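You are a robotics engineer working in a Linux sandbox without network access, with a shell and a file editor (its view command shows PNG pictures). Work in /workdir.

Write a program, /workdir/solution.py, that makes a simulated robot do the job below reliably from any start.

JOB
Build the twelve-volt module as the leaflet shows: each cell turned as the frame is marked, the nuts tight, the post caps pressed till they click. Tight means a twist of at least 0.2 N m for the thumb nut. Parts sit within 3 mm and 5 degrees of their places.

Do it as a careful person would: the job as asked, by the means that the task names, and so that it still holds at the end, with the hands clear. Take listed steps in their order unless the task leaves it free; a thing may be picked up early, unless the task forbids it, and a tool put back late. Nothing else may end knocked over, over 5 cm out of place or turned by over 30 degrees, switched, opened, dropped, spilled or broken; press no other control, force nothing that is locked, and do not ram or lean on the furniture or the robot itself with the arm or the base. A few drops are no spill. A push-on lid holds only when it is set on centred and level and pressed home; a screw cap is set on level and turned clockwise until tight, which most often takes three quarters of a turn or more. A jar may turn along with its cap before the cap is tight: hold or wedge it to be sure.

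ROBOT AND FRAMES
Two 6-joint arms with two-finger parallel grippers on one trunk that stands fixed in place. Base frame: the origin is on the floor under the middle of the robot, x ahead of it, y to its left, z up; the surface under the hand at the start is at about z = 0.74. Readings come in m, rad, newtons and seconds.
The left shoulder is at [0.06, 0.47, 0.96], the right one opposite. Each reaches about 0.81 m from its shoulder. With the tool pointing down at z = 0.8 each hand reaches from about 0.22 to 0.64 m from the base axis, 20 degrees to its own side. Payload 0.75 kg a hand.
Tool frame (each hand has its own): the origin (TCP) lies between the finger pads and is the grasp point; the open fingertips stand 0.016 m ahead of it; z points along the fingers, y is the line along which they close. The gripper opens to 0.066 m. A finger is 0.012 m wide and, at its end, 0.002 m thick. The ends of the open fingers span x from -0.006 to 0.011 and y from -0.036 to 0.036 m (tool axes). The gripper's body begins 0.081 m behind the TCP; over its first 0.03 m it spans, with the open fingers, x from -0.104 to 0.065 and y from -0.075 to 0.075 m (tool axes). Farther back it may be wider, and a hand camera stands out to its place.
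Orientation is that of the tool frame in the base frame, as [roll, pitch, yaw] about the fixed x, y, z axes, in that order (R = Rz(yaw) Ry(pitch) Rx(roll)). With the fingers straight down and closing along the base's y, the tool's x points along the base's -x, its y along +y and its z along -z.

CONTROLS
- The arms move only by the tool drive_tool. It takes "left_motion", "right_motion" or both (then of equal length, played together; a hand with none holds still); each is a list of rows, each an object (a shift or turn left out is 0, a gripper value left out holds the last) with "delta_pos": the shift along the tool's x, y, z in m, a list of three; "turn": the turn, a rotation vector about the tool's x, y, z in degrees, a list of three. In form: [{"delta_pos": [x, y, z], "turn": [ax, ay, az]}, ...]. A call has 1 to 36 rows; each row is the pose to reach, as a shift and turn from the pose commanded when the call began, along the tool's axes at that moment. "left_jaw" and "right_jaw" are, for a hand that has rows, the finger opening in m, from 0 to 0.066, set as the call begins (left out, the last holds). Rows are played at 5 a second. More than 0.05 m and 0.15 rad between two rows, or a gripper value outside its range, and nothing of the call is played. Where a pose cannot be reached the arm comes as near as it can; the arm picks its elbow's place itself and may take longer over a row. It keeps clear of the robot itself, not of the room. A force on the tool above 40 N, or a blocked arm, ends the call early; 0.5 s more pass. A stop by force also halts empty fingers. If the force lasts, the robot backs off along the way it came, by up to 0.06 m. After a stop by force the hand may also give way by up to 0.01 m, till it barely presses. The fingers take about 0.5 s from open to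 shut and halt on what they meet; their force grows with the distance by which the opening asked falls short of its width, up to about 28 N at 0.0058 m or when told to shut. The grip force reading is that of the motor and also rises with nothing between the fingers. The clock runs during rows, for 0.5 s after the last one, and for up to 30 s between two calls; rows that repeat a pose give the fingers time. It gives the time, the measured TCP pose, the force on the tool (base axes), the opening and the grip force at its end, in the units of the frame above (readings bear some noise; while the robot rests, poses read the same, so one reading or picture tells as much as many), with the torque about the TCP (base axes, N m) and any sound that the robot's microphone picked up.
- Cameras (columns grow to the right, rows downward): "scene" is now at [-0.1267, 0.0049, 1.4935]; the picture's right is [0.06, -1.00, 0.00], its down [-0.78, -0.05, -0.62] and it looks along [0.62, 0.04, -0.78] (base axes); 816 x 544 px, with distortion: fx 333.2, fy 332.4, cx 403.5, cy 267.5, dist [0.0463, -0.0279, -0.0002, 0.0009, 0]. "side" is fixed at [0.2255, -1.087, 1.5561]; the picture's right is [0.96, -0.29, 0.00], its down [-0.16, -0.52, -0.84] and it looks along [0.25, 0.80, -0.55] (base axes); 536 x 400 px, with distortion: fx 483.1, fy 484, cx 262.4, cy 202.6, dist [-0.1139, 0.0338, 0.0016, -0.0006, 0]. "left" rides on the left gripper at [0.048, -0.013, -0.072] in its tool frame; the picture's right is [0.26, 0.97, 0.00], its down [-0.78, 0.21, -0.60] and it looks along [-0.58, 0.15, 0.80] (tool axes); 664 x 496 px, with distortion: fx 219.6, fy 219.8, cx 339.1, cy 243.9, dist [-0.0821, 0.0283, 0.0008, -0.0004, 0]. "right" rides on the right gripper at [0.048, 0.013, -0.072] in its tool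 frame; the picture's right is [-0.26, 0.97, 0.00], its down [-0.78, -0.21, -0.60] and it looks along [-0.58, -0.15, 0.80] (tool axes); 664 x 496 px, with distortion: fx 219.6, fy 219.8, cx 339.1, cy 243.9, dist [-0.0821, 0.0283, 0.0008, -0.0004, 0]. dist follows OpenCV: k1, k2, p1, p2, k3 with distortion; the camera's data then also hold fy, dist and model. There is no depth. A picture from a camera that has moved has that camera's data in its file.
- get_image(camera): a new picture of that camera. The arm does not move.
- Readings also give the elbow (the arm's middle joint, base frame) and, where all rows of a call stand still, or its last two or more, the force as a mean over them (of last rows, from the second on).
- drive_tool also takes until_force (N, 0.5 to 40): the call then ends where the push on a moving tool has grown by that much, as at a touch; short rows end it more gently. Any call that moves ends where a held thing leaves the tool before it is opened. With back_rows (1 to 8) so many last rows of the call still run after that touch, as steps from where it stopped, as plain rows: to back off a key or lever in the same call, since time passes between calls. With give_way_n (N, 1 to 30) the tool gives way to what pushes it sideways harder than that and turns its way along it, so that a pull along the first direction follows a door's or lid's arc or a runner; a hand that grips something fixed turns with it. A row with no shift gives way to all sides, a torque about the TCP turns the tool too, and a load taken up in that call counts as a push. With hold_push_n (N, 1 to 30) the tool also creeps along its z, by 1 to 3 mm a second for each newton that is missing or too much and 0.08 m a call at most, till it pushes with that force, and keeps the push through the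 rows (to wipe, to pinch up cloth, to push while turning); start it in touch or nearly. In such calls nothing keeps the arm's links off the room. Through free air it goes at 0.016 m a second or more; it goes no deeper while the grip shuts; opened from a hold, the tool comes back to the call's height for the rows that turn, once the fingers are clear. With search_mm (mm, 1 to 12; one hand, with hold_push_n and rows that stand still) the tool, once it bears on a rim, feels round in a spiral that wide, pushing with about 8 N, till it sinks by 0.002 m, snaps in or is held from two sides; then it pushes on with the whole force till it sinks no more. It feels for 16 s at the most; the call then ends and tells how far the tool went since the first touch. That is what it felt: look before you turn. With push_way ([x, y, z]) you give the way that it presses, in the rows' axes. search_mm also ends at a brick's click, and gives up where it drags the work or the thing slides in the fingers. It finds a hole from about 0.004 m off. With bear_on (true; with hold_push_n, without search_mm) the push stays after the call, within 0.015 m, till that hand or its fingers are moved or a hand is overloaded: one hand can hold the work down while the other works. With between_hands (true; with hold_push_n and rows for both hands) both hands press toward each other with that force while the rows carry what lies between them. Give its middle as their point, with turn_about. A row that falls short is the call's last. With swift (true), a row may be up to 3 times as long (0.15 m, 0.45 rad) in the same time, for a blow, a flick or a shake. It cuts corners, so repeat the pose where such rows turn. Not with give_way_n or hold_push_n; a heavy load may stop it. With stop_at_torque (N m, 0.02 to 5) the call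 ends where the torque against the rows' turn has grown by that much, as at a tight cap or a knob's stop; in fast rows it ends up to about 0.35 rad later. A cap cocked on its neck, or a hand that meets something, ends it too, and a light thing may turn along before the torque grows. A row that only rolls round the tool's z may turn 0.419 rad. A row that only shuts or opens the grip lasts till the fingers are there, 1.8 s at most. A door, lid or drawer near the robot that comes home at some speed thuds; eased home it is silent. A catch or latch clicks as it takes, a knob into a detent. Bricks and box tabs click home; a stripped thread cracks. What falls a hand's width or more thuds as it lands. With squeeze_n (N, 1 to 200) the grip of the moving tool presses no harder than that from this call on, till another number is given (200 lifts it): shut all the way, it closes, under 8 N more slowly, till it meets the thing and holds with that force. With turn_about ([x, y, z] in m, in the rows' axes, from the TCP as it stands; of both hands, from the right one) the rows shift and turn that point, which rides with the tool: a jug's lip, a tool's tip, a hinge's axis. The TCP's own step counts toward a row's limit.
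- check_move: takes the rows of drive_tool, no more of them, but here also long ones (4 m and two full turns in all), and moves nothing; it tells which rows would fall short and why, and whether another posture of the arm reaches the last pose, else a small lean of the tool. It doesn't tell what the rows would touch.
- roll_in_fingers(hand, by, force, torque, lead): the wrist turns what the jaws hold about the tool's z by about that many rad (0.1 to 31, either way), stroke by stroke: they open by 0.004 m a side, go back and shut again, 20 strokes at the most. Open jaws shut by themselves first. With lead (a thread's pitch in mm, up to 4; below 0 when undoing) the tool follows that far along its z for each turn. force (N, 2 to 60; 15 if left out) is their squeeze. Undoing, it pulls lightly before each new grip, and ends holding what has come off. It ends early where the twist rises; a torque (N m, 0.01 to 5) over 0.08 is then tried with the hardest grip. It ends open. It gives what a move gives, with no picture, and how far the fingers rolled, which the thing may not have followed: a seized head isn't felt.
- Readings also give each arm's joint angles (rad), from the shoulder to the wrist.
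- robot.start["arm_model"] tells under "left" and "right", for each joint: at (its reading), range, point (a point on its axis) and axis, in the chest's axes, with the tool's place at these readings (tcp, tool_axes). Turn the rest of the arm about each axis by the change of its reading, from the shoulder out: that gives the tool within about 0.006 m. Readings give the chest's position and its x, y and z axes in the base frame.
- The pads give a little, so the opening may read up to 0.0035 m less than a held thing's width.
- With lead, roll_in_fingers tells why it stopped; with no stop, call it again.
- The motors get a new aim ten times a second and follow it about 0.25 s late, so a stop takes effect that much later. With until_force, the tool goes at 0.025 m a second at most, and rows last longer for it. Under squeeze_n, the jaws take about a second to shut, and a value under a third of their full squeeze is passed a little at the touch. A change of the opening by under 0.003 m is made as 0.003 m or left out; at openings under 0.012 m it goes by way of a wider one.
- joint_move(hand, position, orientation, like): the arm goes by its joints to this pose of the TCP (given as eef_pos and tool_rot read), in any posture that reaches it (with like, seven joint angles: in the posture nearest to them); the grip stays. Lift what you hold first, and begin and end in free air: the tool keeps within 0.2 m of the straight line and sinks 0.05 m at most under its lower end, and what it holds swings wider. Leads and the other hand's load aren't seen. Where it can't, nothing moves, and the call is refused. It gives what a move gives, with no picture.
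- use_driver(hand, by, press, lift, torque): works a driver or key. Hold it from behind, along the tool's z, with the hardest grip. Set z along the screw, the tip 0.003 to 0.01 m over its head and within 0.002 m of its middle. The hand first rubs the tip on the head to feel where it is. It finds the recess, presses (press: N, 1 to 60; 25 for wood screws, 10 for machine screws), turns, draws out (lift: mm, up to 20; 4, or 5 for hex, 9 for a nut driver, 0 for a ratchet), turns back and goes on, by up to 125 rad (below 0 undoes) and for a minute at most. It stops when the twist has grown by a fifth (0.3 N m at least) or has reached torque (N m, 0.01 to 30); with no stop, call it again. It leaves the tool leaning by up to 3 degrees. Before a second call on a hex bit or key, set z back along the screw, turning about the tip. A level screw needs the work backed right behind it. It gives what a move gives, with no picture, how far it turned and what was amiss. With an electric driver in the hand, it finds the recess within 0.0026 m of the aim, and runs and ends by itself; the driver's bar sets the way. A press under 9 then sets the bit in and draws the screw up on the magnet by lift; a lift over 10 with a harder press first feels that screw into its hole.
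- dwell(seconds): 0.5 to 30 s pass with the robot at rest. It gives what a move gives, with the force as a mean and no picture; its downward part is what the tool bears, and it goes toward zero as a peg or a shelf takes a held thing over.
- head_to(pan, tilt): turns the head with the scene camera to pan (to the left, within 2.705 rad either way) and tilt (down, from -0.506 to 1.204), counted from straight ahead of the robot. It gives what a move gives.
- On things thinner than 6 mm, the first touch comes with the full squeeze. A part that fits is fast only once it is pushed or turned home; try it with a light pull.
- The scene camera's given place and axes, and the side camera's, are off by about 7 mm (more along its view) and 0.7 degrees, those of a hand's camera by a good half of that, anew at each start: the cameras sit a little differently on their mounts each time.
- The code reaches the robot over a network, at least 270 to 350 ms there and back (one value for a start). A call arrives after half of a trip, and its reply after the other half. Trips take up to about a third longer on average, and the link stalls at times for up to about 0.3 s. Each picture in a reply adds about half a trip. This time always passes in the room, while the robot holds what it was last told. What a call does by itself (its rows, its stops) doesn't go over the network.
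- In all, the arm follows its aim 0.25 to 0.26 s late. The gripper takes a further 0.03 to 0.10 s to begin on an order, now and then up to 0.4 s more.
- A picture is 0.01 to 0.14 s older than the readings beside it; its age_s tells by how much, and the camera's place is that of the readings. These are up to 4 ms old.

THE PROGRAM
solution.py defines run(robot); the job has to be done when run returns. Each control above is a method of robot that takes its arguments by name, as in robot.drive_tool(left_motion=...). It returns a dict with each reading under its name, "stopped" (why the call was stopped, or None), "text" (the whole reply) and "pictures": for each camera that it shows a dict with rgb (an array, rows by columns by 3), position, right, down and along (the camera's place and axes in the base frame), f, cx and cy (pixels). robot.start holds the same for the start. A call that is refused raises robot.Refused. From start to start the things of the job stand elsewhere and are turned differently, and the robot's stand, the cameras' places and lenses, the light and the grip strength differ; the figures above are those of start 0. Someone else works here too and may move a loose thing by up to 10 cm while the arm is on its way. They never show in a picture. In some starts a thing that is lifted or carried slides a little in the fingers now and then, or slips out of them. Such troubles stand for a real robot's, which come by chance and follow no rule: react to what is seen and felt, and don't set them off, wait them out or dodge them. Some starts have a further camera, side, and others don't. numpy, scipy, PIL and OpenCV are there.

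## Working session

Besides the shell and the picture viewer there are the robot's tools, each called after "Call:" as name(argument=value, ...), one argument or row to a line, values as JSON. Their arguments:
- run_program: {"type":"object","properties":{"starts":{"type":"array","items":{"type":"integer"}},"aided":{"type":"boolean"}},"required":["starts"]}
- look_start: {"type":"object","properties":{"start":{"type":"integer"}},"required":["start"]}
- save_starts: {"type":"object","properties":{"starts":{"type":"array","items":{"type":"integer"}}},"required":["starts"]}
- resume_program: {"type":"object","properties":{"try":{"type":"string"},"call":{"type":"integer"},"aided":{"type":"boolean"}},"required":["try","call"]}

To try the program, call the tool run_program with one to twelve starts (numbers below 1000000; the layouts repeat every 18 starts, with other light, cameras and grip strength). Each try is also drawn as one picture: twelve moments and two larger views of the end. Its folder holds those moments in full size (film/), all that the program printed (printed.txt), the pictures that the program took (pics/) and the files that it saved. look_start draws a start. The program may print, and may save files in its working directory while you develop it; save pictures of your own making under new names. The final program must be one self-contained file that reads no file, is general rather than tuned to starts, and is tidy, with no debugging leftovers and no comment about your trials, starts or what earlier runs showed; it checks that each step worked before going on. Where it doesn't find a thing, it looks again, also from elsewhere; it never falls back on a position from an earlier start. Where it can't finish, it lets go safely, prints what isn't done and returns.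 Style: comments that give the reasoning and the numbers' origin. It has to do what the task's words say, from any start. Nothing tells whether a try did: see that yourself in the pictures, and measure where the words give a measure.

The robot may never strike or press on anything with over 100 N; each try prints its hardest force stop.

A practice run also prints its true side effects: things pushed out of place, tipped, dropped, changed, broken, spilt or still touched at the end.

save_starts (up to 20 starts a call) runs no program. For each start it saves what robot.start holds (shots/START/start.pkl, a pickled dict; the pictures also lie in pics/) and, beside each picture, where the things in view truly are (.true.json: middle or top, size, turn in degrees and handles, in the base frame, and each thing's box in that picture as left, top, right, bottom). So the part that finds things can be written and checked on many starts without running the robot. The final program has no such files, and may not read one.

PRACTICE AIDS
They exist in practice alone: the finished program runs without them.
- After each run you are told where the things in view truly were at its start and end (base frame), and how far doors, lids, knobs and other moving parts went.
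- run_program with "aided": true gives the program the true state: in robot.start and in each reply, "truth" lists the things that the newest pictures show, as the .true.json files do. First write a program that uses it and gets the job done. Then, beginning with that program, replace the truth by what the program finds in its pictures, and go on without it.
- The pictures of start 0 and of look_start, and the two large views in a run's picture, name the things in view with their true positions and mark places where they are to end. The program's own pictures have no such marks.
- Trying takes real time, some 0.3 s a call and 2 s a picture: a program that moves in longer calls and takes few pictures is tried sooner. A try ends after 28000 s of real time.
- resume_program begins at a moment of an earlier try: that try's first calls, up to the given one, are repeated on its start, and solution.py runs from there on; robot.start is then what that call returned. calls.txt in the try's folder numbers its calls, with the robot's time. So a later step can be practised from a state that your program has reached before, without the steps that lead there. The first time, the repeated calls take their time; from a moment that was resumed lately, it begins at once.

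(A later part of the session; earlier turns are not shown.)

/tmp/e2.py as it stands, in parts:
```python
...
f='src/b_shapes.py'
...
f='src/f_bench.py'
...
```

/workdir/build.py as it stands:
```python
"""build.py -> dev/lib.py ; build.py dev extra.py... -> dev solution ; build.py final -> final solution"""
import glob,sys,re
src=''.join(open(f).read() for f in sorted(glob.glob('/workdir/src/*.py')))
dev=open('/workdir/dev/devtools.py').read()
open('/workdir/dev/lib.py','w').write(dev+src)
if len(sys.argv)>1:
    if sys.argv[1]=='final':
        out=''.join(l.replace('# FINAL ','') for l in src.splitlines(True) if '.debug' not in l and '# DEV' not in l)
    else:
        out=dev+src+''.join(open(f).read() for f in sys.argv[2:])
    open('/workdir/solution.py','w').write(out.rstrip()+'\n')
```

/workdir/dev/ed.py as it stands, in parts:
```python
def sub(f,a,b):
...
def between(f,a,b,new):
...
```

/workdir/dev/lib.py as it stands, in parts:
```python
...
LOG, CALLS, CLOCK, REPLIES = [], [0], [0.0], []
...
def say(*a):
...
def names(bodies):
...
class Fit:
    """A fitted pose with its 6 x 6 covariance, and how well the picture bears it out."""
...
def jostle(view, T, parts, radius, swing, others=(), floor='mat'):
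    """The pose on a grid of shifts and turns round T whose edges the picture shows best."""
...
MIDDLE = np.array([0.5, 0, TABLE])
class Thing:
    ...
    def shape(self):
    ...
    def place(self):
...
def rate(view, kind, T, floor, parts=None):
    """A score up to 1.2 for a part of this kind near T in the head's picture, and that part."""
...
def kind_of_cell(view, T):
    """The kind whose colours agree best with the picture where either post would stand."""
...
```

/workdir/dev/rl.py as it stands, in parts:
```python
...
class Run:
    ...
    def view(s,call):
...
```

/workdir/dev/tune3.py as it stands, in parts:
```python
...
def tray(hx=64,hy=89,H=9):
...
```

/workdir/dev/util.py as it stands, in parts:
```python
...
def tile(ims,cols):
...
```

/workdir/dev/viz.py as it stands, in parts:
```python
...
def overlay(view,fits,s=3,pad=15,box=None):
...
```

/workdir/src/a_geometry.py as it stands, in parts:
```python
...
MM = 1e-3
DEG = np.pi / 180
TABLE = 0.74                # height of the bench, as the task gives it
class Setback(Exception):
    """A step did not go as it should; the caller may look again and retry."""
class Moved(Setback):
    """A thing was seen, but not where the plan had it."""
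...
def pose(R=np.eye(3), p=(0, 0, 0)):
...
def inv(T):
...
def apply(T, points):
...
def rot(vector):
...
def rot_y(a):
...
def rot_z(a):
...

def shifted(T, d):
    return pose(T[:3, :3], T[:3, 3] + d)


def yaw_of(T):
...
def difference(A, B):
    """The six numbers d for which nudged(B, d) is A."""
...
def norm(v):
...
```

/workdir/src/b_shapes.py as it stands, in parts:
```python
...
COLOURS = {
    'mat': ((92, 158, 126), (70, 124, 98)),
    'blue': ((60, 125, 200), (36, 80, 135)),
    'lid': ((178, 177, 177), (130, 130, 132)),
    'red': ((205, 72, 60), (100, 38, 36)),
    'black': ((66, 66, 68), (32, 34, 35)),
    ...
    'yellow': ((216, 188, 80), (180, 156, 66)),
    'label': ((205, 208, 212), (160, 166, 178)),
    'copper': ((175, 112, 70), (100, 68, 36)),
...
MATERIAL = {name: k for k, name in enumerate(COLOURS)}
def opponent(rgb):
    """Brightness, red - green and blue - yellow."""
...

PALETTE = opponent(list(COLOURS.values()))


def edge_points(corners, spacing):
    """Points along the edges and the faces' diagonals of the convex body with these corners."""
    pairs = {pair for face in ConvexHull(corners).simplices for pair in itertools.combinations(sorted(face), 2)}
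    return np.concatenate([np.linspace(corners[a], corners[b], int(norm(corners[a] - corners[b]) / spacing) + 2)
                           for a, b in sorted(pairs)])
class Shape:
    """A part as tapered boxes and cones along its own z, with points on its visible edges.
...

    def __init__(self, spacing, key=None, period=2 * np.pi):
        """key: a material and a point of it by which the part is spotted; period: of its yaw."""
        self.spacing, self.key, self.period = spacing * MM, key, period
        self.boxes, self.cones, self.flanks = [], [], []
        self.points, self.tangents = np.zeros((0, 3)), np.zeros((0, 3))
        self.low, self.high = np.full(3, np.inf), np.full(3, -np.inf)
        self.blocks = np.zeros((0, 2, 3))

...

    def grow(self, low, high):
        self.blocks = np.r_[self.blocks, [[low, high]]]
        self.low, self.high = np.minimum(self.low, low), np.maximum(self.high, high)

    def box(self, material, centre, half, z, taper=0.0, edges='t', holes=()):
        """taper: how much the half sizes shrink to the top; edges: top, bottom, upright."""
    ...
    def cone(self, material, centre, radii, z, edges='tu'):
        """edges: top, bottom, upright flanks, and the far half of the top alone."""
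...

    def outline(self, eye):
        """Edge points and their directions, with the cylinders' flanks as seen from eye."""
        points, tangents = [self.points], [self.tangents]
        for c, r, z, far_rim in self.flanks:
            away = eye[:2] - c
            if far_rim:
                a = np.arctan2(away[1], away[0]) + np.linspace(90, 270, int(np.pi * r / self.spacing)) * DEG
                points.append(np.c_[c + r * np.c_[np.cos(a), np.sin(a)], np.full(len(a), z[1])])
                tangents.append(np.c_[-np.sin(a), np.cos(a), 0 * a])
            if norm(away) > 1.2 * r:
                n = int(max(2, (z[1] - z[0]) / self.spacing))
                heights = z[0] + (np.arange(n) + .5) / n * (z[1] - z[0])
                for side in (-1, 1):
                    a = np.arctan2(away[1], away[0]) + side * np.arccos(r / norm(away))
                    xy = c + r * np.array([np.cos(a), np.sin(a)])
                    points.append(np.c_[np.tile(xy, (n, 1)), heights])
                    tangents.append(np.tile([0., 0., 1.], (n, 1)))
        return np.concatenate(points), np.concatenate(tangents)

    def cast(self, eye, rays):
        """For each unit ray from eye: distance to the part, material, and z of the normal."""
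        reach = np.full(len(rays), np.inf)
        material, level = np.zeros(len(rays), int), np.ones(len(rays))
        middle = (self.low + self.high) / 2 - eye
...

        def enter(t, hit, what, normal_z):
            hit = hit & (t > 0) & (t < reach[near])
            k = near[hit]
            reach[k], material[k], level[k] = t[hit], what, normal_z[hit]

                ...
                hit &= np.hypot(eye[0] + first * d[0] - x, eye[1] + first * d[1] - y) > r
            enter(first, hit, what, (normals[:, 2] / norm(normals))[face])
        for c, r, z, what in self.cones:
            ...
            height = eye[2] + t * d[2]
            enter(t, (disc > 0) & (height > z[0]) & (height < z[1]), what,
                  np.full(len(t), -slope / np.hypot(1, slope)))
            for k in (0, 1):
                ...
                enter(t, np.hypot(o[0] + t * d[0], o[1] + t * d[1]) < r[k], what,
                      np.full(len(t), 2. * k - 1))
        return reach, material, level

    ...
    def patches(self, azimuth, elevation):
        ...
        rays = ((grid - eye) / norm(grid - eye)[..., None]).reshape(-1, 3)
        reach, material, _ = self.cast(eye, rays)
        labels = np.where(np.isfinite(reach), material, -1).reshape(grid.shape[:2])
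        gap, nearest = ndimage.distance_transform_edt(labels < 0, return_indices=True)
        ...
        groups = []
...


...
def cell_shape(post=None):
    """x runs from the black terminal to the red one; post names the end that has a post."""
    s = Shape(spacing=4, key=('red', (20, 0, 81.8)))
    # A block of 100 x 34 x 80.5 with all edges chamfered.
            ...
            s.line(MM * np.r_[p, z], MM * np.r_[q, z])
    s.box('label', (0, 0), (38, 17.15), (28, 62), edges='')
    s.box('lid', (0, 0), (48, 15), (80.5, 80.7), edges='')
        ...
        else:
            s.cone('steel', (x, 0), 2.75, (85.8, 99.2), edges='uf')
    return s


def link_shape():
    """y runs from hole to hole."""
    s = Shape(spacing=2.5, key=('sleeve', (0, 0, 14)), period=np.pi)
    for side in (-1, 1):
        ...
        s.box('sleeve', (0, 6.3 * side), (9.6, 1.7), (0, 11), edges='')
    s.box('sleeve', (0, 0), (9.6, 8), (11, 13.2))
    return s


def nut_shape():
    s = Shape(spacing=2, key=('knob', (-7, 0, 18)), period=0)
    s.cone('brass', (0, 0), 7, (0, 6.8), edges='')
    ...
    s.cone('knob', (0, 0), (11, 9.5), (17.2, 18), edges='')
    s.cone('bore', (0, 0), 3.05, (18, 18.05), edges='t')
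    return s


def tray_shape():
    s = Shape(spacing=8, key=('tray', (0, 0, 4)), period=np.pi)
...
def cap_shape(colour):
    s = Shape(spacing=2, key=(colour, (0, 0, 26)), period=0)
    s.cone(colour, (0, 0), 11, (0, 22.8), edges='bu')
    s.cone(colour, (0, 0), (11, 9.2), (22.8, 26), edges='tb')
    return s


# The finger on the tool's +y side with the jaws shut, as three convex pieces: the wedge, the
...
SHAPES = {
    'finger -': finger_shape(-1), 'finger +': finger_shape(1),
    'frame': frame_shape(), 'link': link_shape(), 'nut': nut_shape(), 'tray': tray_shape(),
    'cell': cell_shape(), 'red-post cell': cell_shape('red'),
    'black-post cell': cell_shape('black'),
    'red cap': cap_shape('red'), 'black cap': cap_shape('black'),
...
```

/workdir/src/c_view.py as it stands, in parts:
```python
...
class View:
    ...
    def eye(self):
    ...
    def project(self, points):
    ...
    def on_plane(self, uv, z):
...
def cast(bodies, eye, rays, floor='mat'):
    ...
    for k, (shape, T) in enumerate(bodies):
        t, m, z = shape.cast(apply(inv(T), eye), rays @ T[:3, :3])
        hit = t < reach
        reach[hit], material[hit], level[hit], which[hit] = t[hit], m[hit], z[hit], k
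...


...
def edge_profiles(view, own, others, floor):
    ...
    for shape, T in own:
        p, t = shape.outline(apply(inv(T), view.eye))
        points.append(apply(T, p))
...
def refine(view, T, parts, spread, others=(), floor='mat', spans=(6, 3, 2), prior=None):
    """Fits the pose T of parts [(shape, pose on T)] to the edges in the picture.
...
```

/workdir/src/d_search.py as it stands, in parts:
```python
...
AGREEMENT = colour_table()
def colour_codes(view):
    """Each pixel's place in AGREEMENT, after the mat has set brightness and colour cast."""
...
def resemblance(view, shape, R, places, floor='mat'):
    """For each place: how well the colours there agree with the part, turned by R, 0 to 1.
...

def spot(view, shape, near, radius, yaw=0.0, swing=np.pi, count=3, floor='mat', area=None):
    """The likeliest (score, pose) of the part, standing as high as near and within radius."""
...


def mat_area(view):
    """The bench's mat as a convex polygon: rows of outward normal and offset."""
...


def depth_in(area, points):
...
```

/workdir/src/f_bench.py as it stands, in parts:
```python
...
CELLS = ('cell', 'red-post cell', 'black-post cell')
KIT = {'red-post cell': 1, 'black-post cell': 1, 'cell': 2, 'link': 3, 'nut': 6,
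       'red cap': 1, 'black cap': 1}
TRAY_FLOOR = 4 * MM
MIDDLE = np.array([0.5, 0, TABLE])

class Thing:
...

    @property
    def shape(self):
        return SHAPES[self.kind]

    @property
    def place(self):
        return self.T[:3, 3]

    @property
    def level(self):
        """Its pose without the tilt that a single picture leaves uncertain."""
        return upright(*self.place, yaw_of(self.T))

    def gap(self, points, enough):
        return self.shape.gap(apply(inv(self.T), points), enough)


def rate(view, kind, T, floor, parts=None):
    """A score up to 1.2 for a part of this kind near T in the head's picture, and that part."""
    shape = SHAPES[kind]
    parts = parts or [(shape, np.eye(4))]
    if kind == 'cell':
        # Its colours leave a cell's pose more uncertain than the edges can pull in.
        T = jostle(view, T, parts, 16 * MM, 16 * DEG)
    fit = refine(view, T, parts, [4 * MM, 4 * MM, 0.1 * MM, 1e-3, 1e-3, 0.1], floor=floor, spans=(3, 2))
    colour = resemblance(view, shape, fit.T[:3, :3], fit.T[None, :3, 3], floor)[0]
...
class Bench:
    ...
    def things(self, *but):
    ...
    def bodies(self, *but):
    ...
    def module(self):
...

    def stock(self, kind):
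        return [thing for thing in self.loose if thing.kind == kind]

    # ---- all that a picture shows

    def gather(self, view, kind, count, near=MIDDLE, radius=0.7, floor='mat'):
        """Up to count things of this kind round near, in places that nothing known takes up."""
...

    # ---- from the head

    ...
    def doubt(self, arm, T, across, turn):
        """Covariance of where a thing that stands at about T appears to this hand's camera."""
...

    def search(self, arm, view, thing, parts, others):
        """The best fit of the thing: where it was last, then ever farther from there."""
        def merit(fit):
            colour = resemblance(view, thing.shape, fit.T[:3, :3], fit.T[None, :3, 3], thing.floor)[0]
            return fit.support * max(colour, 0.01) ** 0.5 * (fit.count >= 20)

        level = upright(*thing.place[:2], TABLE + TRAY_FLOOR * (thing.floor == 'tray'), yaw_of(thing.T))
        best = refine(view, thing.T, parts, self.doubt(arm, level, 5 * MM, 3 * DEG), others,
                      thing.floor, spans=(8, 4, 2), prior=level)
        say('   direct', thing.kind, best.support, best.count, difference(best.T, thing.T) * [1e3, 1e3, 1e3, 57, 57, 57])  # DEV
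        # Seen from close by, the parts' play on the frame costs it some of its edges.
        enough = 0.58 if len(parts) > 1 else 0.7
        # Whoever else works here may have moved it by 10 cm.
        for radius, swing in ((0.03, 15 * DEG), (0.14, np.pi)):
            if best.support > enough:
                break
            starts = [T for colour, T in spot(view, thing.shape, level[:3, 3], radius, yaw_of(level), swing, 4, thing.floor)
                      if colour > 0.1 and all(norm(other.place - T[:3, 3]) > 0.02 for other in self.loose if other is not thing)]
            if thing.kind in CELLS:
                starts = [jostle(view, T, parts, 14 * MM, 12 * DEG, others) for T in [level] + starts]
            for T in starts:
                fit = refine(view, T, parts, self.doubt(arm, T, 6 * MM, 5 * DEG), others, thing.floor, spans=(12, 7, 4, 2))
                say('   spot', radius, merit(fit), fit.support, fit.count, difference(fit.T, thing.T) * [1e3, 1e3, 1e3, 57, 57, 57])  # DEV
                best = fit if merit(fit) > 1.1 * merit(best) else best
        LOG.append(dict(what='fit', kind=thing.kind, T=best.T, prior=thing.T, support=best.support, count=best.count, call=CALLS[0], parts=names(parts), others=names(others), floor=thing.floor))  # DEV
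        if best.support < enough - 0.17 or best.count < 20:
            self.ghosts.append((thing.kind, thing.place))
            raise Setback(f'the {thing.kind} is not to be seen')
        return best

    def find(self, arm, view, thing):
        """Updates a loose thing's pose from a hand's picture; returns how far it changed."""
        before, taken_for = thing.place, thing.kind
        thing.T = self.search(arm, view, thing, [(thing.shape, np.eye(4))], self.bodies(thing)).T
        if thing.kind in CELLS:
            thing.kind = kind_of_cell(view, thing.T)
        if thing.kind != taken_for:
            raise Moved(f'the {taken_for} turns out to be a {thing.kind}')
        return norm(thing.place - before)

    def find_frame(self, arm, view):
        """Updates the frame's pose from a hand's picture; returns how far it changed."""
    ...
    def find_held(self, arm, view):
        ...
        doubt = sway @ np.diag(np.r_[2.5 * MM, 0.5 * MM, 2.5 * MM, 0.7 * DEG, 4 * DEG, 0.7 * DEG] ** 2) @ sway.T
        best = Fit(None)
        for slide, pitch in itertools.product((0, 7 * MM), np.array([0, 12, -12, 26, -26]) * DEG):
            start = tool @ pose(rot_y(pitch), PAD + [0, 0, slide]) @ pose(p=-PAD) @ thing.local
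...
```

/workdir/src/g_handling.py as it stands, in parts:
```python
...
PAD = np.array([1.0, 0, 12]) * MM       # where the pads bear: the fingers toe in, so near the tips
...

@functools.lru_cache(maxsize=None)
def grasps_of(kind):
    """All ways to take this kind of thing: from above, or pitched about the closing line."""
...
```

View /tmp/v.png

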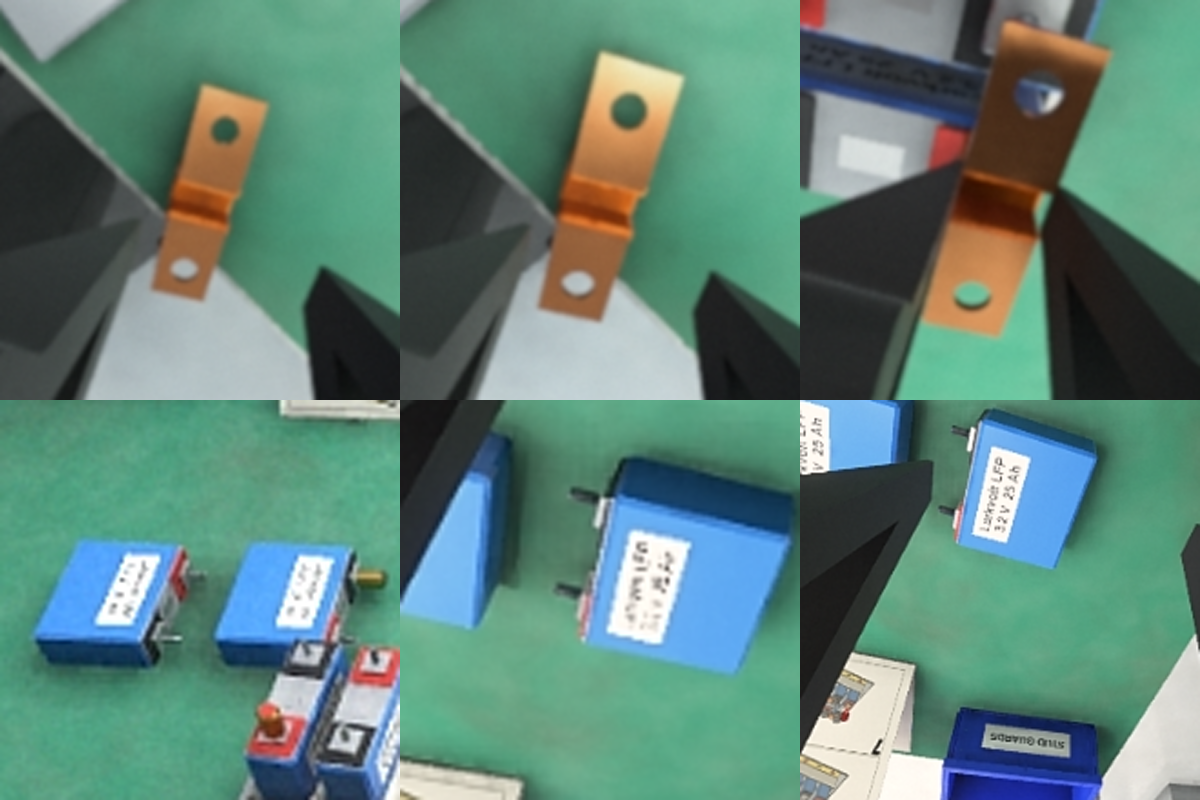

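```bash
cd /workdir; cp -r src /workdir/dev/src_ctx7; cd dev; cat ed.py; python3 - <<'E'
from ed import *
A='src/a_geometry.py'; B='src/b_shapes.py'; C='src/c_view.py'; D='src/d_search.py'
sub(A,'''def shifted(T, d):''','''def tipped(tilt):
    """The turn from upright to a tilt, which is given as a rotation vector in degrees."""
    return rot(np.array(tilt) * DEG)


def shifted(T, d):''')
sub(B,'''PALETTE = opponent(list(COLOURS.values()))

''','''PALETTE = opponent(list(COLOURS.values()))

# The tilts in which a part can come to rest. A fallen cell may also lie propped on something.
UPRIGHT, SIDE, BACK = (0, 0, 0), (0, 90, 0), (0, 180, 0)
TOPPLED = tuple((side * angle, 0, 0) for angle in (90, 70, 50, 30) for side in (1, -1))

''')
between(B,'''    def __init__(self, spacing, key=None''','''    def grow(self''','''    def __init__(self, spacing, key=None, period=2 * np.pi, falls=(), core=None):
        """key: a material and a point of it by which the part is spotted; period: of its yaw;
        falls: the tilts in which it may lie instead; core: the key that shows in all of those."""
        self.spacing, self.key, self.period, self.falls, self.core = spacing * MM, key, period, falls, core
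        self.boxes, self.cones, self.flanks = [], [], []
        self.points, self.tangents = np.zeros((0, 3)), np.zeros((0, 3))
        self.usual = None       # how many of the points count for an upright part, if not all
        self.low, self.high = np.full(3, np.inf), np.full(3, -np.inf)
        self.blocks = np.zeros((0, 2, 3))

    def line(self, a, b):
        n = int(max(1, round(norm(b - a) / self.spacing)))
        self.points = np.r_[self.points, a + np.outer((np.arange(n) + .5) / n, b - a)]
        self.tangents = np.r_[self.tangents, np.tile((b - a) / norm(b - a), (n, 1))]

    def circle(self, centre, r):
        n = int(max(10, 2 * np.pi * r / self.spacing))
        a = np.arange(n) * 2 * np.pi / n
        self.points = np.r_[self.points, centre + r * np.c_[np.cos(a), np.sin(a), 0 * a]]
        self.tangents = np.r_[self.tangents, np.c_[-np.sin(a), np.cos(a), 0 * a]]

    def begin_underside(self):
        """The edges that are added from here on count only for a part that is tipped."""
        self.usual = len(self.points)

''')
sub(B,'''    def outline(self, eye):
        """Edge points and their directions, with the cylinders' flanks as seen from eye."""
        points, tangents = [self.points], [self.tangents]
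''','''    def laid(self, tilt, place=(0, 0, 0), yaw=0.0):
        """The pose in which it lies in this tilt on a floor, with its origin over this place of it."""
        R = rot_z(yaw) @ tipped(tilt)
        return pose(R, np.array(place) - [0, 0, (self.cage @ R[2]).min()])

    def outline(self, eye, up):
        """Edge points and their directions, with the cylinders' flanks as seen from eye."""
        some = slice(self.usual if up[2] > 0.7 else None)
        points, tangents = [self.points[some]], [self.tangents[some]]
''')
sub(B,'''    def cast(self, eye, rays):
        """For each unit ray from eye: distance to the part, material, and z of the normal."""''','''    def cast(self, eye, rays, up):
        """For each unit ray from eye: distance to the part, material, and the normal's part along up."""''')
sub(B,'''        def enter(t, hit, what, normal_z):''','''        def enter(t, hit, what, upward):''')
sub(B,'''what, normal_z[hit]''','''what, upward[hit]''')
sub(B,'''(normals[:, 2] / norm(normals))[face])''','''(normals @ up / norm(normals))[face])''')
sub(B,'''            enter(t, (disc > 0) & (height > z[0]) & (height < z[1]), what,
                  np.full(len(t), -slope / np.hypot(1, slope)))''','''            outward = up[:2] @ (o[:, None] + t * d[:2]) / r.mean()
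            enter(t, (disc > 0) & (height > z[0]) & (height < z[1]), what,
                  (outward - slope * up[2]) / np.hypot(1, slope))''')
sub(B,'''np.full(len(t), 2. * k - 1))''','''np.full(len(t), (2 * k - 1) * up[2]))''')
sub(B,'''self.cast(eye, rays)
        labels''','''self.cast(eye, rays, axes[:, 2])
        labels''')
sub(B,'''    s = Shape(spacing=4, key=('red', (20, 0, 81.8)))''','''    s = Shape(spacing=4, key=('red', (20, 0, 81.8)), falls=TOPPLED, core=('blue', (0, 0, 22)))''')
sub(B,'''key=('sleeve', (0, 0, 14)), period=np.pi)''','''key=('sleeve', (0, 0, 14)), period=np.pi, falls=(SIDE, BACK), core=('sleeve', (-8, 0, 12)))''')
sub(B,'''    s.box('sleeve', (0, 0), (9.6, 8), (11, 13.2))
''','''    s.box('sleeve', (0, 0), (9.6, 8), (11, 13.2))
    s.begin_underside()
    for side in (-1, 1):
        s.box('copper', (0, 20.5 * side), (9, 12.5), (0, 0.1), edges='b', holes=[(0, 23 * side, 3.75)])
        s.box('sleeve', (0, 6.3 * side), (9.6, 1.7), (0, 11), edges='bu')
''')
sub(B,'''key=('knob', (-7, 0, 18)), period=0)''','''key=('knob', (-7, 0, 18)), period=0, falls=(SIDE, BACK), core=('knob', (-10, 0, 10)))''')
sub(B,'''    s.cone('bore', (0, 0), 3.05, (18, 18.05), edges='t')
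''','''    s.cone('bore', (0, 0), 3.05, (18, 18.05), edges='t')
    s.begin_underside()
    s.circle(np.zeros(3), 7 * MM)
    s.cone('bore', (0, 0), 3.05, (-0.01, 0), edges='b')
''')
sub(B,'''key=(colour, (0, 0, 26)), period=0)''','''key=(colour, (0, 0, 26)), period=0, falls=(SIDE, BACK), core=(colour, (-9, 0, 4)))''')
sub(B,'''    s.cone(colour, (0, 0), (11, 9.2), (22.8, 26), edges='tb')
''','''    s.cone(colour, (0, 0), (11, 9.2), (22.8, 26), edges='tb')
    s.begin_underside()
    s.cone('bore', (0, 0), 7.5, (-0.01, 0), edges='b')
''')
sub(C,'''rays @ T[:3, :3])
        hit''','''rays @ T[:3, :3], T[2, :3])
        hit''')
sub(C,'''shape.outline(apply(inv(T), view.eye))''','''shape.outline(apply(inv(T), view.eye), T[2, :3])''')
between(D,'def spot(','def mat_area','''def spot(view, shape, near, radius, yaw=0.0, swing=np.pi, count=3, floor='mat', area=None, tilt=UPRIGHT):
    """The likeliest (score, pose) of the part within radius of near, on a floor as high as that."""
    name, point = shape.key if tilt == UPRIGHT else shape.core
    rest, point = shape.laid(tilt), np.array(point) * MM
    v, u = np.nonzero((AGREEMENT[MATERIAL[name], colour_codes(view)] > 0.3) & (view.hidden == 0))
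    seeds = view.on_plane(np.c_[u, v], near[2] + apply(rest, point)[2])
    seeds = seeds[norm(seeds[:, :2] - near[:2]) < radius + norm(apply(rest, point)[:2])]
    if area is not None:
        seeds = seeds[depth_in(area, seeds) > 0]
    # A toppled cell's blue face gives so many seeds that they are thinned out more.
    spacing = shape.spacing * (3 if tilt in TOPPLED else 1)
    seeds = seeds[np.unique(np.round(seeds[:, :2] / (0.7 * spacing)), axis=0, return_index=True)[1]]
    step = max(6 * DEG, 2 * spacing / (shape.high - shape.low).max())
    reach = int(min(swing, shape.period / 2 if tilt in (UPRIGHT, BACK) else np.pi) / step + 0.5)
    found = []
    for angle in yaw + step * np.arange(-reach, reach + 1):
        R = rot_z(angle) @ rest[:3, :3]
        places = seeds - R @ point
        places = places[norm(places[:, :2] - near[:2]) < radius]
        found.append(np.c_[resemblance(view, shape, R, places, floor), places, np.full(len(places), angle)])
    found, best = np.concatenate(found), []
    while len(found) and len(best) < count:
        score, *place, angle = found[found[:, 0].argmax()]
        best.append((score, pose(rot_z(angle) @ rest[:3, :3], place)))
        found = found[norm(found[:, 1:3] - place[:2]) > 0.8 * (shape.high - shape.low)[:2].min()]
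    return best


''')
E
cd /workdir; python3 build.py; cd dev; python3 - <<'E'
from rl import *; from viz import *
import time
r=Run('025_start25'); ims=[]
for c in (154,164,174):
    v=r.view(c); t0=time.time(); fs=[]; area=mat_area(r.view(154))
    for tilt in TOPPLED:
        for s,T in spot(v,SHAPES['cell'],MIDDLE,0.7,count=4,area=area,tilt=tilt):
            sc,th=rate(v,'cell',T,'mat'); fs.append((sc,s,tilt,th))
    fs.sort(key=lambda x:-x[0]); print(c,time.time()-t0)
    for sc,s,tilt,th in fs[:6]: print('  %.2f %.2f'%(sc,s),tilt,apply(th.T,[0,0,.05])*1e3,kind_of_cell(v,th.T))
    gs=[refine(v,f[3].T,[(SHAPES['cell'],np.eye(4))],[3e-3]*3+[.02]*3,spans=(3,2)) for f in fs[:2]]
    ims.append(overlay(v,gs,s=380))
    if c==174:
        # rectify the upper face
        T=gs[0].T; sd=np.sign(T[2,1]); xs,zs=np.meshgrid(np.arange(-55,55,.3),np.arange(-5,105,.3))
        uv=np.float32(v.project(apply(T,np.stack([xs,0*xs+17.15*sd,zs],-1)*MM)))
        im=cv2.remap(v.rgb,uv[...,0],uv[...,1],cv2.INTER_LINEAR); w=(im[...,0]>170)&(zs<78)&(zs>3)&(abs(xs)<47); print('label',np.percentile(xs[w],[.5,99.5]),np.percentile(zs[w],[.5,99.5]),np.median(im[w],0))
cv2.imwrite('/tmp/v.png',tile(ims,3))
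E
```

```text
def sub(f,a,b):
    f='/workdir/'+f; s=open(f).read(); assert s.count(a)==1,(f,a,s.count(a)); open(f,'w').write(s.replace(a,b))
def between(f,a,b,new):
    f='/workdir/'+f; s=open(f).read(); assert s.count(a)==1,(f,a,s.count(a)); i=s.index(a); j=s.index(b,i) if b else len(s); open(f,'w').write(s[:i]+new+s[j:])
154 4.190580606460571
  0.51 0.44 (90, 0, 0) [563.1 398.4 757.1] cell
  0.33 0.47 (90, 0, 0) [562.  288.3 757.1] cell
  0.33 0.47 (-90, 0, 0) [564.4 418.1 757.2] cell
  0.33 0.47 (90, 0, 0) [564.4 418.2 757.2] cell
  0.33 0.46 (-90, 0, 0) [562.  288.4 757.1] cell
  0.32 0.43 (-90, 0, 0) [563.1 398.5 757.2] cell
164 5.607231378555298
  0.47 0.52 (-90, 0, 0) [564.8 400.  757.2] cell
  0.47 0.51 (90, 0, 0) [564.8 399.8 757.2] cell
  0.38 0.50 (90, 0, 0) [566.1 419.3 757.2] cell
  0.36 0.49 (-90, 0, 0) [566.  419.2 757.2] cell
  0.30 0.48 (-90, 0, 0) [586.2 418.5 757.1] cell
  0.30 0.44 (90, 0, 0) [585.  398.6 757.1] cell
174 5.696791410446167
  0.61 0.55 (90, 0, 0) [565.5 398.3 757.2] cell
  0.60 0.56 (-90, 0, 0) [565.6 398.6 757.2] cell
  0.46 0.43 (90, 0, 0) [563.4 267.6 757.2] red-post cell
  0.45 0.44 (-90, 0, 0) [563.5 267.4 757.2] black-post cell
  0.33 0.36 (-30, 0, 0) [420.  191.2 791.9] cell
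  0.32 0.45 (-70, 0, 0) [557.6 264.6 773.2] cell
label [-34.9  35. ] [43.6 70. ] [244. 245. 242.]
```

View /tmp/v.png

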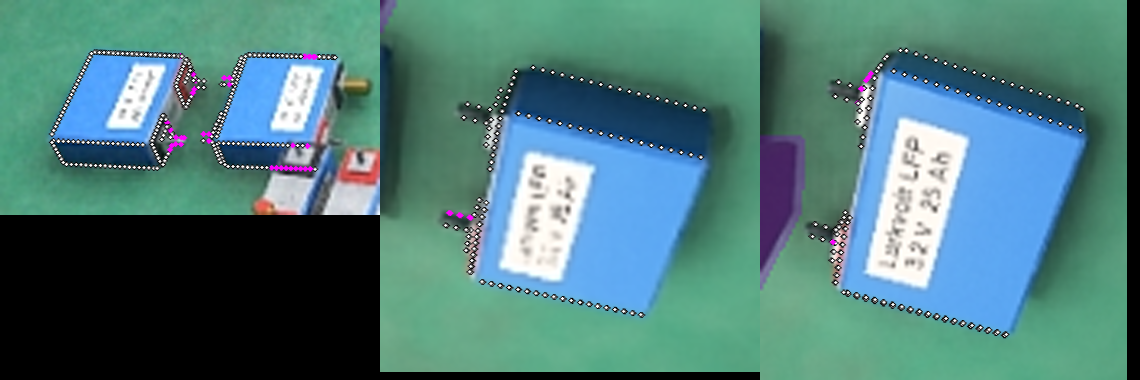

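```bash
cd /workdir/dev; python3 - <<'E'
from ed import *
B='src/b_shapes.py'
sub(B,"""'label': ((205, 208, 212), (160, 166, 178))""","""'label': ((238, 239, 238), (160, 166, 178))""")
sub(B,"""s.box('label', (0, 0), (38, 17.15), (28, 62), edges='')""","""s.box('label', (0, 0), (35, 17.15), (43.6, 70.2), edges='')""")
sub(B,"""            s.cone('steel', (x, 0), 2.75, (85.8, 99.2), edges='uf')
""","""            s.cone('steel', (x, 0), 2.75, (85.8, 99.2), edges='uf')
    s.begin_underside()
    s.box('label', (0, 0), (35, 17.15), (43.6, 70.2), edges='tbu')
    s.box('blue', (0, 0), (47.3, 14.4), (0, 1), edges='b')
""")
E
cat t9.py; cat t8.py; cat t7.py
```

```text
"""take_stock on the hand views of prepare, and survey on head views"""
from rl import *; import lib,sys,time
from t3 import tpose,truth
lib.say=lambda *a: None
for s in sys.argv[2:]:
    n=f'{sys.argv[1]}_start{s}'; r=Run(n); T=[Thing(*tpose(t)) for t in truth(int(s)%18)]; head=[c for c,l in r.looks.items() if l['what']=='scene'][0]
    area=mat_area(r.view(head)); out=''
    for c in [head]+[c for c in r.looks if c<32 and r.fits(c)]:
        v=r.view(c); b=Bench(FakeRobot); b.area=area; b.frame=[t for t in T if t.kind=='frame'][0]; t0=time.time()
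        b.tray=next(iter(b.gather(v,'tray',1)),None); b.take_stock(v); good=0; bad=[]
        for t in b.loose:
            d=min(norm((t.place-u.place)[:2]) for u in T if u.kind==t.kind)
            if d<.025: good+=1
            else: bad.append('%s(%d,%d)'%(t.kind,*t.place[:2]*100))
        out+=' | %d: %d %s %.0fs'%(c,good,' '.join(bad),time.time()-t0)
    print(s,out,flush=True)
"""replay Bench.search on logged looks"""
from rl import *; import lib,sys,time
def replay(n,c):
    r=Run(n); v=r.view(c); f=r.fits(c)[0]; l=r.looks[c]
    b=Bench(FakeRobot); b.belief*=.05; arm=b.left if l['arm']=='left' else b.right; arm.angles=l['q']
    t=Thing(f['kind'],f['prior'],f['floor']); t0=time.time()
    try: fit=b.search(arm,v,t,[(SHAPES[k],T) for k,T in f['parts']],[(SHAPES[k],T) for k,T in f['others']]); print('->',fit.support,fit.T[:3,3]*1e3,yaw_of(fit.T)/DEG,'%.1fs'%(time.time()-t0))
    except Setback as e: print(e)
for a in sys.argv[1:]:
    n,c=a.split(':'); replay(n,int(c))
"""planning dry run: t7.py [seed...]; seeds >= 100 are made-up layouts"""
from t6 import *
import lib,sys
out=[]
lib.say=lambda *a: None
rng=np.random.default_rng(0)
def noisy(T,mm,deg=1): return nudged(T,np.r_[rng.normal(0,mm*1e-3,2),0,0,0,rng.normal(0,deg*DEG)])
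class Dry(Job):
    def take(s,arm,thing,grasp,fine=False): s.loose.remove(thing); arm.held=thing; arm.grasp=grasp; thing.local=inv(grasp.local); out.append('%s%d:%s'%(arm.name[0],pitch(grasp)+.5,thing.kind[:5]))
    def set_down(s,arm,spot): t=arm.held; arm.held=None; t.T=noisy(spot,1.5); s.loose.append(t); out[-1]+='>(%d,%d)'%tuple(spot[:2,3]*100+.5)
    def draw(s,arm,thing,grasp,way): out.append('%s%d:%s(%d,%d)~(%d,%d)'%(arm.name[0],pitch(grasp)+.5,thing.kind[:5],*thing.place[:2]*100+.5,*way[-1][:2,3]*100+.5)); thing.T=noisy(way[-1],2.5)
    def drag(s,arm,grasp,way): s.set_frame(noisy(way[-1],5,2.5)); out.append('DRAG%s%d(%d,%d)'%(arm.name[0],pitch(grasp)+.5,*way[-1][:2,3]*100+.5))
    def look_for(s,kind): pass
def shuffle(b,moved):
    """cells and caps anew, as the real layouts have them; one thing moved by up to 10 cm"""
    F=b.frame.place
    def put(t,f):
        for _ in range(300):
            T=f(); cage=apply(T,t.shape.cage)
            if not b.in_way(cage,.025,t) and depth_in(b.area,cage).min()>.01 and cage[:,0].max()<(.72 if abs(T[1,3]-F[1])<.22 else .8): t.T=T; return
    if moved>=1:
        cells=[t for t in b.loose if t.kind in CELLS]
        for t in cells: t.old=t.T; t.T=upright(2,2,TABLE)
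        for t in cells:
            put(t,lambda: upright(rng.uniform(.46,.74),t.old[1,3]+rng.uniform(-.04,.04),TABLE,np.pi*(abs(yaw_of(t.old))>1.5)+rng.uniform(-36,36)*DEG))
            if t.place[0]>1: t.T=t.old
    if moved>=2:
        t=rng.choice(b.things(b.tray)); a=rng.uniform(0,7); T0=t.T
        def f(): a=rng.uniform(0,2*np.pi); return nudged(T0,np.r_[rng.uniform(.03,.1)*np.array([np.cos(a),np.sin(a)]),0,0,0,rng.uniform(-.3,.3)])
        put(t,f); out.append('[%s moved]'%t.kind)
if __name__=='__main__':
  for s in map(int,sys.argv[1:]) if sys.argv[1:] else range(18):
    rng=np.random.default_rng(s); b=world(s%100%18,Dry); t0=time.time(); out.clear(); shuffle(b,s//100); start=[(t.kind[:5],*(t.place[:2]*100).round().astype(int).tolist(),int(yaw_of(t.T)/DEG)) for t in b.things() if t.kind in CELLS+('frame',)]
    try:
        for kind,seat in STEPS:
            b.slide_frame(); b.fetch(kind); t=b.left.held; b.left.held=None; t.local=seat; t.T=b.frame.T@seat; b.fitted.append(t); out[-1]='|' if kind in CELLS else ''
    except Setback as e: out.append('FAIL '+str(e)+' '+str(start)); pickle.dump([(t.kind,t.T) for t in b.things()],open(f'/tmp/fail{s}.pkl','wb'))
    if os.environ.get('Q') and 'FAIL' not in out[-1]: print('%d:%d/%.0fs'%(s,sum(o[:1] in('l','r','D') and not('nut' in o or 'link' in o) for o in out),time.time()-t0),end=' ',flush=True); continue
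    print('\n'*bool(os.environ.get('Q')),s,'%.1fs'%(time.time()-t0),' '.join(o for o in out if o and not('nut' in o or 'link' in o) or 'FAIL' in o),flush=True)
```

```bash
cd /workdir/dev; python3 - <<'E'
import glob,re,numpy as np,collections
np.set_printoptions(precision=2,suppress=True)
S=collections.defaultdict(list)
for f in glob.glob('/workdir/runs/02[45]*/say.txt'):
    for m in re.finditer(r'\] +(direct|held) ([a-z -]+) (\d\.\d+) (\d+) \[([^\]]*)\]',open(f).read()):
        S[m[1],m[2]].append([float(m[3])]+[float(x) for x in m[5].split()])
for k,v in sorted(S.items()):
    v=np.array(v); print(k,len(v),np.percentile(v[:,0],[1,3,10,50]),'dz',np.percentile(v[:,3],[1,50,99]))
E
```

```text
('direct', 'black cap') 56 [0.85 0.87 0.88 0.97] dz [-2.07 -0.2   1.  ]
('direct', 'black-post cell') 44 [0.9  0.91 0.92 0.95] dz [-1.68 -0.19  2.  ]
('direct', 'cell') 128 [0.88 0.9  0.92 0.95] dz [-1.57 -0.17  2.21]
('direct', 'frame') 1061 [0.47 0.58 0.64 0.74] dz [-2.95  0.07  2.25]
('direct', 'link') 197 [0.49 0.67 0.88 0.95] dz [-1.18 -0.11  1.93]
('direct', 'nut') 342 [0.83 0.85 0.88 0.96] dz [-2.58 -0.36  1.33]
('direct', 'red cap') 61 [0.   0.   0.91 0.94] dz [-2.13 -0.49  4.08]
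('direct', 'red-post cell') 80 [0.82 0.84 0.9  0.95] dz [-1.33 -0.17  1.25]
('held', 'black cap') 53 [0.72 0.73 0.76 0.84] dz [-3.32  0.4   3.78]
('held', 'black-post cell') 51 [0.76 0.77 0.78 0.85] dz [-0.56  0.02  4.95]
('held', 'cell') 109 [0.75 0.76 0.81 0.9 ] dz [-0.32  0.01  4.51]
('held', 'link') 211 [0.64 0.67 0.76 0.84] dz [-1.87 -0.06  2.33]
('held', 'nut') 421 [0.67 0.71 0.81 0.94] dz [-9.08 -0.01 10.9 ]
('held', 'red cap') 57 [0.77 0.77 0.82 0.91] dz [-3.63  0.16  2.77]
('held', 'red-post cell') 60 [0.85 0.87 0.89 0.92] dz [-0.45 -0.01  3.25]
```

```bash
cd /workdir/dev; python3 - <<'E'
from ed import *
A='src/a_geometry.py'; F='src/f_bench.py'; G='src/g_handling.py'; H='src/h_job.py'
sub(A,'''def tipped(tilt):''','''@functools.lru_cache(maxsize=None)
def tipped(tilt):''')
between(F,'''    @property
    def level(self):''','''    def gap(self, points''','''    @property
    def tilt(self):
        return min((UPRIGHT,) + self.shape.falls, key=lambda tilt: norm(tipped(tilt)[2] - self.T[2, :3]))

    @property
    def heading(self):
        return yaw_of(self.T[:3, :3] @ tipped(self.tilt).T)

    @property
    def ground(self):
        """The point of its floor under it."""
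        return np.r_[self.place[:2], FLOORS[self.floor]]

    @property
    def flush(self):
        """Its pose, were it to lie flush on its floor."""
        return self.shape.laid(self.tilt, self.ground, self.heading)

    @property
    def level(self):
        """Its pose without the slight slant that a single picture leaves uncertain."""
        T = pose(self.flush[:3, :3], self.place)
        return T if norm(T[2, :3] - self.T[2, :3]) < 4 * DEG else self.T

''')
sub(F,'''TRAY_FLOOR = 4 * MM
''','''FLOORS = {'mat': TABLE, 'tray': TABLE + 4 * MM}
''')
sub(F,'''    def stock(self, kind):
        return [thing for thing in self.loose if thing.kind == kind]
''','''    def stock(self, kind):
        """The loose things that may be of this kind: a toppled cell does not show which it is."""
        return [thing for thing in self.loose if thing.kind == kind or kind in CELLS and thing.tilt in TOPPLED]
''')
between(F,'''    def gather(self''','''    # ---- from the head''','''    def gather(self, view, kind, count, near=MIDDLE, radius=0.7, floor='mat', tilts=(UPRIGHT,)):
        """Up to count things of this kind round near, in places that nothing known takes up."""
        near = np.r_[near[:2], FLOORS[floor]]
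        spotted = [T for tilt in tilts if count > 0 for _, T in
                   spot(view, SHAPES[kind], near, radius, count=2 * count + 2, floor=floor, area=self.area, tilt=tilt)]
        parts, found = self.module() if kind == 'frame' else None, []
        for score, thing in sorted((rate(view, kind, T, floor, parts) for T in spotted), key=lambda pair: -pair[0]):
            thing.kind = kind_of_cell(view, thing.T) if kind == 'cell' else kind
            core = apply(thing.T, 0.7 * thing.shape.cage + 0.15 * (thing.shape.low + thing.shape.high))
            free = all(other.gap(core, MM) > 0 for other in found + self.things())
            ghost = any(what == thing.kind and norm(place - thing.place) < 0.02 for what, place in self.ghosts)
            say('   seen', thing.kind, score, thing.place * 1e3, thing.tilt, free, ghost)  # DEV
            if score > 0.25 and (kind == 'frame' or free and not ghost) and len(found) < count:
                found.append(thing)
        return found

    def take_stock(self, view, kind, near=MIDDLE, radius=0.7):
        """Adds those missing parts of this kind that the picture shows to the loose ones."""
        kinds = CELLS if kind in CELLS else (kind,)

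        def missing():
            known = self.fitted + self.loose + [arm.held for arm in self.arms if arm.held]
            return sum(KIT[each] for each in kinds) - sum(thing.kind in kinds for thing in known)

        for tilts in ((UPRIGHT,), SHAPES[kind].falls):
            if kind not in CELLS and self.tray and (kind == 'nut' or UPRIGHT not in tilts):
                self.loose += self.gather(view, kind, missing(), self.tray.place, 0.09, 'tray', tilts + (UPRIGHT,))
            self.loose += self.gather(view, kinds[0], missing(), near, radius, 'mat', tilts)

''')
between(F,'''    def search(self''','''    def find_frame(self''','''    def search(self, arm, view, thing, parts, others):
        """The best fit of the thing: where it was last, then ever farther from there."""
        def merit(fit):
            colour = resemblance(view, thing.shape, fit.T[:3, :3], fit.T[None, :3, 3], thing.floor)[0]
            return fit.support * max(colour, 0.01) ** 0.5 * (fit.count >= 20)

        best = refine(view, thing.T, parts, self.doubt(arm, thing.flush, 5 * MM, 3 * DEG), others,
                      thing.floor, spans=(8, 4, 2), prior=thing.flush)
        say('   direct', thing.kind, best.support, best.count, difference(best.T, thing.T) * [1e3, 1e3, 1e3, 57, 57, 57])  # DEV
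        # From afar, a small part looks much the same however it lies; a cell does not.
        tilts = (UPRIGHT,) + thing.shape.falls * (thing.kind not in CELLS or thing.tilt != UPRIGHT)
        # A right fit finds over 0.8 of its edges. The frame loses more of them from close by,
        # and through the parts' play on it.
        enough = 0.58 if thing is self.frame else 0.7
        # Whoever else works here may have moved it by 10 cm.
        for radius, swing, doubtful in ((0.03, 15 * DEG, enough + 0.12 * (thing is not self.frame)), (0.14, np.pi, enough)):
            if best.support > doubtful:
                break
            spotted = [pair for tilt in tilts for pair in spot(
                view, thing.shape, thing.ground, radius + 0.02 * (tilt != thing.tilt), thing.heading,
                swing if tilt == thing.tilt else np.pi, 3, thing.floor, tilt=tilt)]
            starts = [T for colour, T in sorted(spotted, key=lambda pair: -pair[0])[:7]
                      if colour > 0.1 and all(norm(other.place - T[:3, 3]) > 0.02 for other in self.loose if other is not thing)]
            if thing.kind in CELLS:
                starts = [jostle(view, T, parts, 14 * MM, 12 * DEG, others) for T in [thing.flush] + starts]
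            for T in starts:
                fit = refine(view, T, parts, self.doubt(arm, T, 6 * MM, 5 * DEG), others, thing.floor, spans=(12, 7, 4, 2))
                say('   spot', radius, merit(fit), fit.support, fit.count, Thing(thing.kind, fit.T).tilt, difference(fit.T, thing.T)[:3] * 1e3)  # DEV
                best = fit if merit(fit) > 1.1 * merit(best) else best
        LOG.append(dict(what='fit', kind=thing.kind, T=best.T, prior=thing.T, support=best.support, count=best.count, call=CALLS[0], parts=names(parts), others=names(others), floor=thing.floor))  # DEV
        if best.support < enough - 0.17 or best.count < 20:
            self.ghosts.append((thing.kind, thing.place))
            raise Setback(f'the {thing.kind} is not to be seen')
        return best

    def find(self, arm, view, thing):
        """Updates a loose thing's pose from a hand's picture; returns how far it changed."""
        before = copy.copy(thing)
        thing.T = self.search(arm, view, thing, [(thing.shape, np.eye(4))], self.bodies(thing)).T
        if thing.kind in CELLS:
            thing.kind = kind_of_cell(view, thing.T)
        if thing.kind != before.kind or norm(thing.T[2, :3] - before.T[2, :3]) > 10 * DEG:
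            raise Moved(f'the {before.kind} is not what or not as it seemed')
        return norm(thing.place - before.place)

''')
between(F,'''        best = Fit(None)
        for slide''','''        say('   held\'''','''        known, best, best_merit = tool @ thing.local, Fit(None), 0
        for slide, pitch, span in [(0, 0, 4)] + list(itertools.product((0, 7 * MM), np.array([0, 12, -12, 26, -26]) * DEG, [12])):
            start = tool @ pose(rot_y(pitch), PAD + [0, 0, slide]) @ pose(p=-PAD) @ thing.local
            fit = refine(view, start, [(thing.shape.crown, np.eye(4))], doubt, self.bodies(), spans=(span, 6, 3, 2),
                         prior=start if slide or pitch else tool @ arm.gripped)
            # A dark part's outline is easily mistaken for a shadow's, which would put the part
            # nearer to the camera: so a change has to be paid for with more support.
            change = difference(fit.T, known)
            merit = fit.support - 0.04 * np.sqrt(change @ np.linalg.solve(doubt, change))
            if merit > best_merit:
                best, best_merit = fit, merit
            if best_merit > 0.62:
                break
''')
E
cd /workdir; python3 build.py; cd dev; cat an8.py; cat t6.py | head -30; cat t3.py | head -30
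```

```text
import re,glob,sys,numpy as np,collections
np.set_printoptions(precision=1,suppress=True,linewidth=200)
D=collections.defaultdict(list)
for d in sorted(glob.glob(f'/workdir/runs/{sys.argv[1]}*')):
    first=True
    for l in open(d+'/say.txt'):
        if 'shut' in l: first=True
        m=re.match(r'\[ *(\d+).*held (.*?) ([\d.]+) (\d+) \[(.*)\]',l)
        if m:
            k=m.group(2).split()[-1]; D[k,first].append((d.split('start')[-1],int(m.group(1)),float(m.group(3)),np.array(m.group(5).split(),float))); first=False
for k,v in sorted(D.items()):
    X=np.array([x[3] for x in v]); S=np.array([x[2] for x in v]); med=np.median(X,0); mad=1.48*np.median(np.abs(X-med),0)
    print(k,len(v),'med',med,'mad',mad,'support',np.percentile(S,[0,5,50]))
    for s,c,sup,x in v:
        if (np.abs(x-med)>np.maximum(4*mad,[2.5,1.5,2.5,1.5,3,1.5])).any(): print('     ',s,c,sup,x)
from t3 import *; import lib
class R:
    def __init__(s,st): s.start=st
def world(s,cls=None):
    st=pickle.load(open(f'../shots/{s}/start.pkl','rb')); b=(cls or Handling)(R(st)); T=[Thing(*tpose(t)) for t in truth(s)]
    b.frame=[t for t in T if t.kind=='frame'][0]; b.loose=[t for t in T if t.kind!='frame']
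    N=np.array([t.place for t in T if t.kind=='nut']); y=[yaw_of(t.T) for t in T if t.kind=='nut'][0]
    b.tray=Thing('tray',upright(*N.mean(0)[:2],TABLE,wrap(y,np.pi/2)))
    b.area=mat_area(View(st['pictures']['scene']))
    return b
def pitch(g): return np.degrees(np.arccos(-g.local[2,2]))
if __name__=='__main__':
  for s in range(18):
    b=world(s); t0=time.time(); o=''
    for t in b.things(b.tray):
        G=[(a.name[0],b.plan_grasp(a,t)) for a in b.arms]; G=[(n,g) for n,g in G if g]
        o+=' %s:%s'%(t.kind[0]+('c' if 'cap' in t.kind else ''),'/'.join('%s%d%s'%(n,pitch(g)+.5,'' if abs(g.cost-pitch(g))<1 else '+%d'%(g.cost-pitch(g)+.5)) for n,g in G) or 'NONE(%.2f,%.2f,%d)'%(*t.place[:2],yaw_of(t.T)/DEG))
    print(s,'%.1fs'%(time.time()-t0),o)
from logs import *; from lib import *; from viz import *; import time
KIND={'module frame':'frame','red-post cell':'red-post cell','two-stud cell':'cell','black-post cell':'black-post cell','sleeved copper link':'link','thumb nut':'nut','red post cap':'red cap','black post cap':'black cap'}
def tpose(t):
    k=KIND[t['name']]; y=t['yaw']+(90 if k in('frame','link') else -90)
    return k,upright(*t['centre'][:2],t['foot_top_z'][0],y*DEG)
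if __name__=='__main__':
  for s in (1,2,3,5,8,13):
    v=View(readlog(f'007_start{s}')[0]['pic']); T=[tpose(t) for t in truth(s)]; print('start',s)
    for k,n in (('frame',1),('cell',4),('link',3),('nut',6),('red cap',1),('black cap',1)):
        t0=time.time(); b=spot(v,SHAPES[k],np.array([.5,0,.74]),1,count=n+2,floor='tray' if k=='nut' else 'mat'); o=''
        for sc,P in b:
            d,y=min((norm(P[:2,3]-Q[:2,3]),wrap(yaw_of(P)-yaw_of(Q),SHAPES[k].period or 1e-9)) for kk,Q in T if k in kk)
            o+=' %.2f(%d,%d)'%(sc,d*1e3,y/DEG)
        print('  %-9s %.2fs'%(k,time.time()-t0),o)
```

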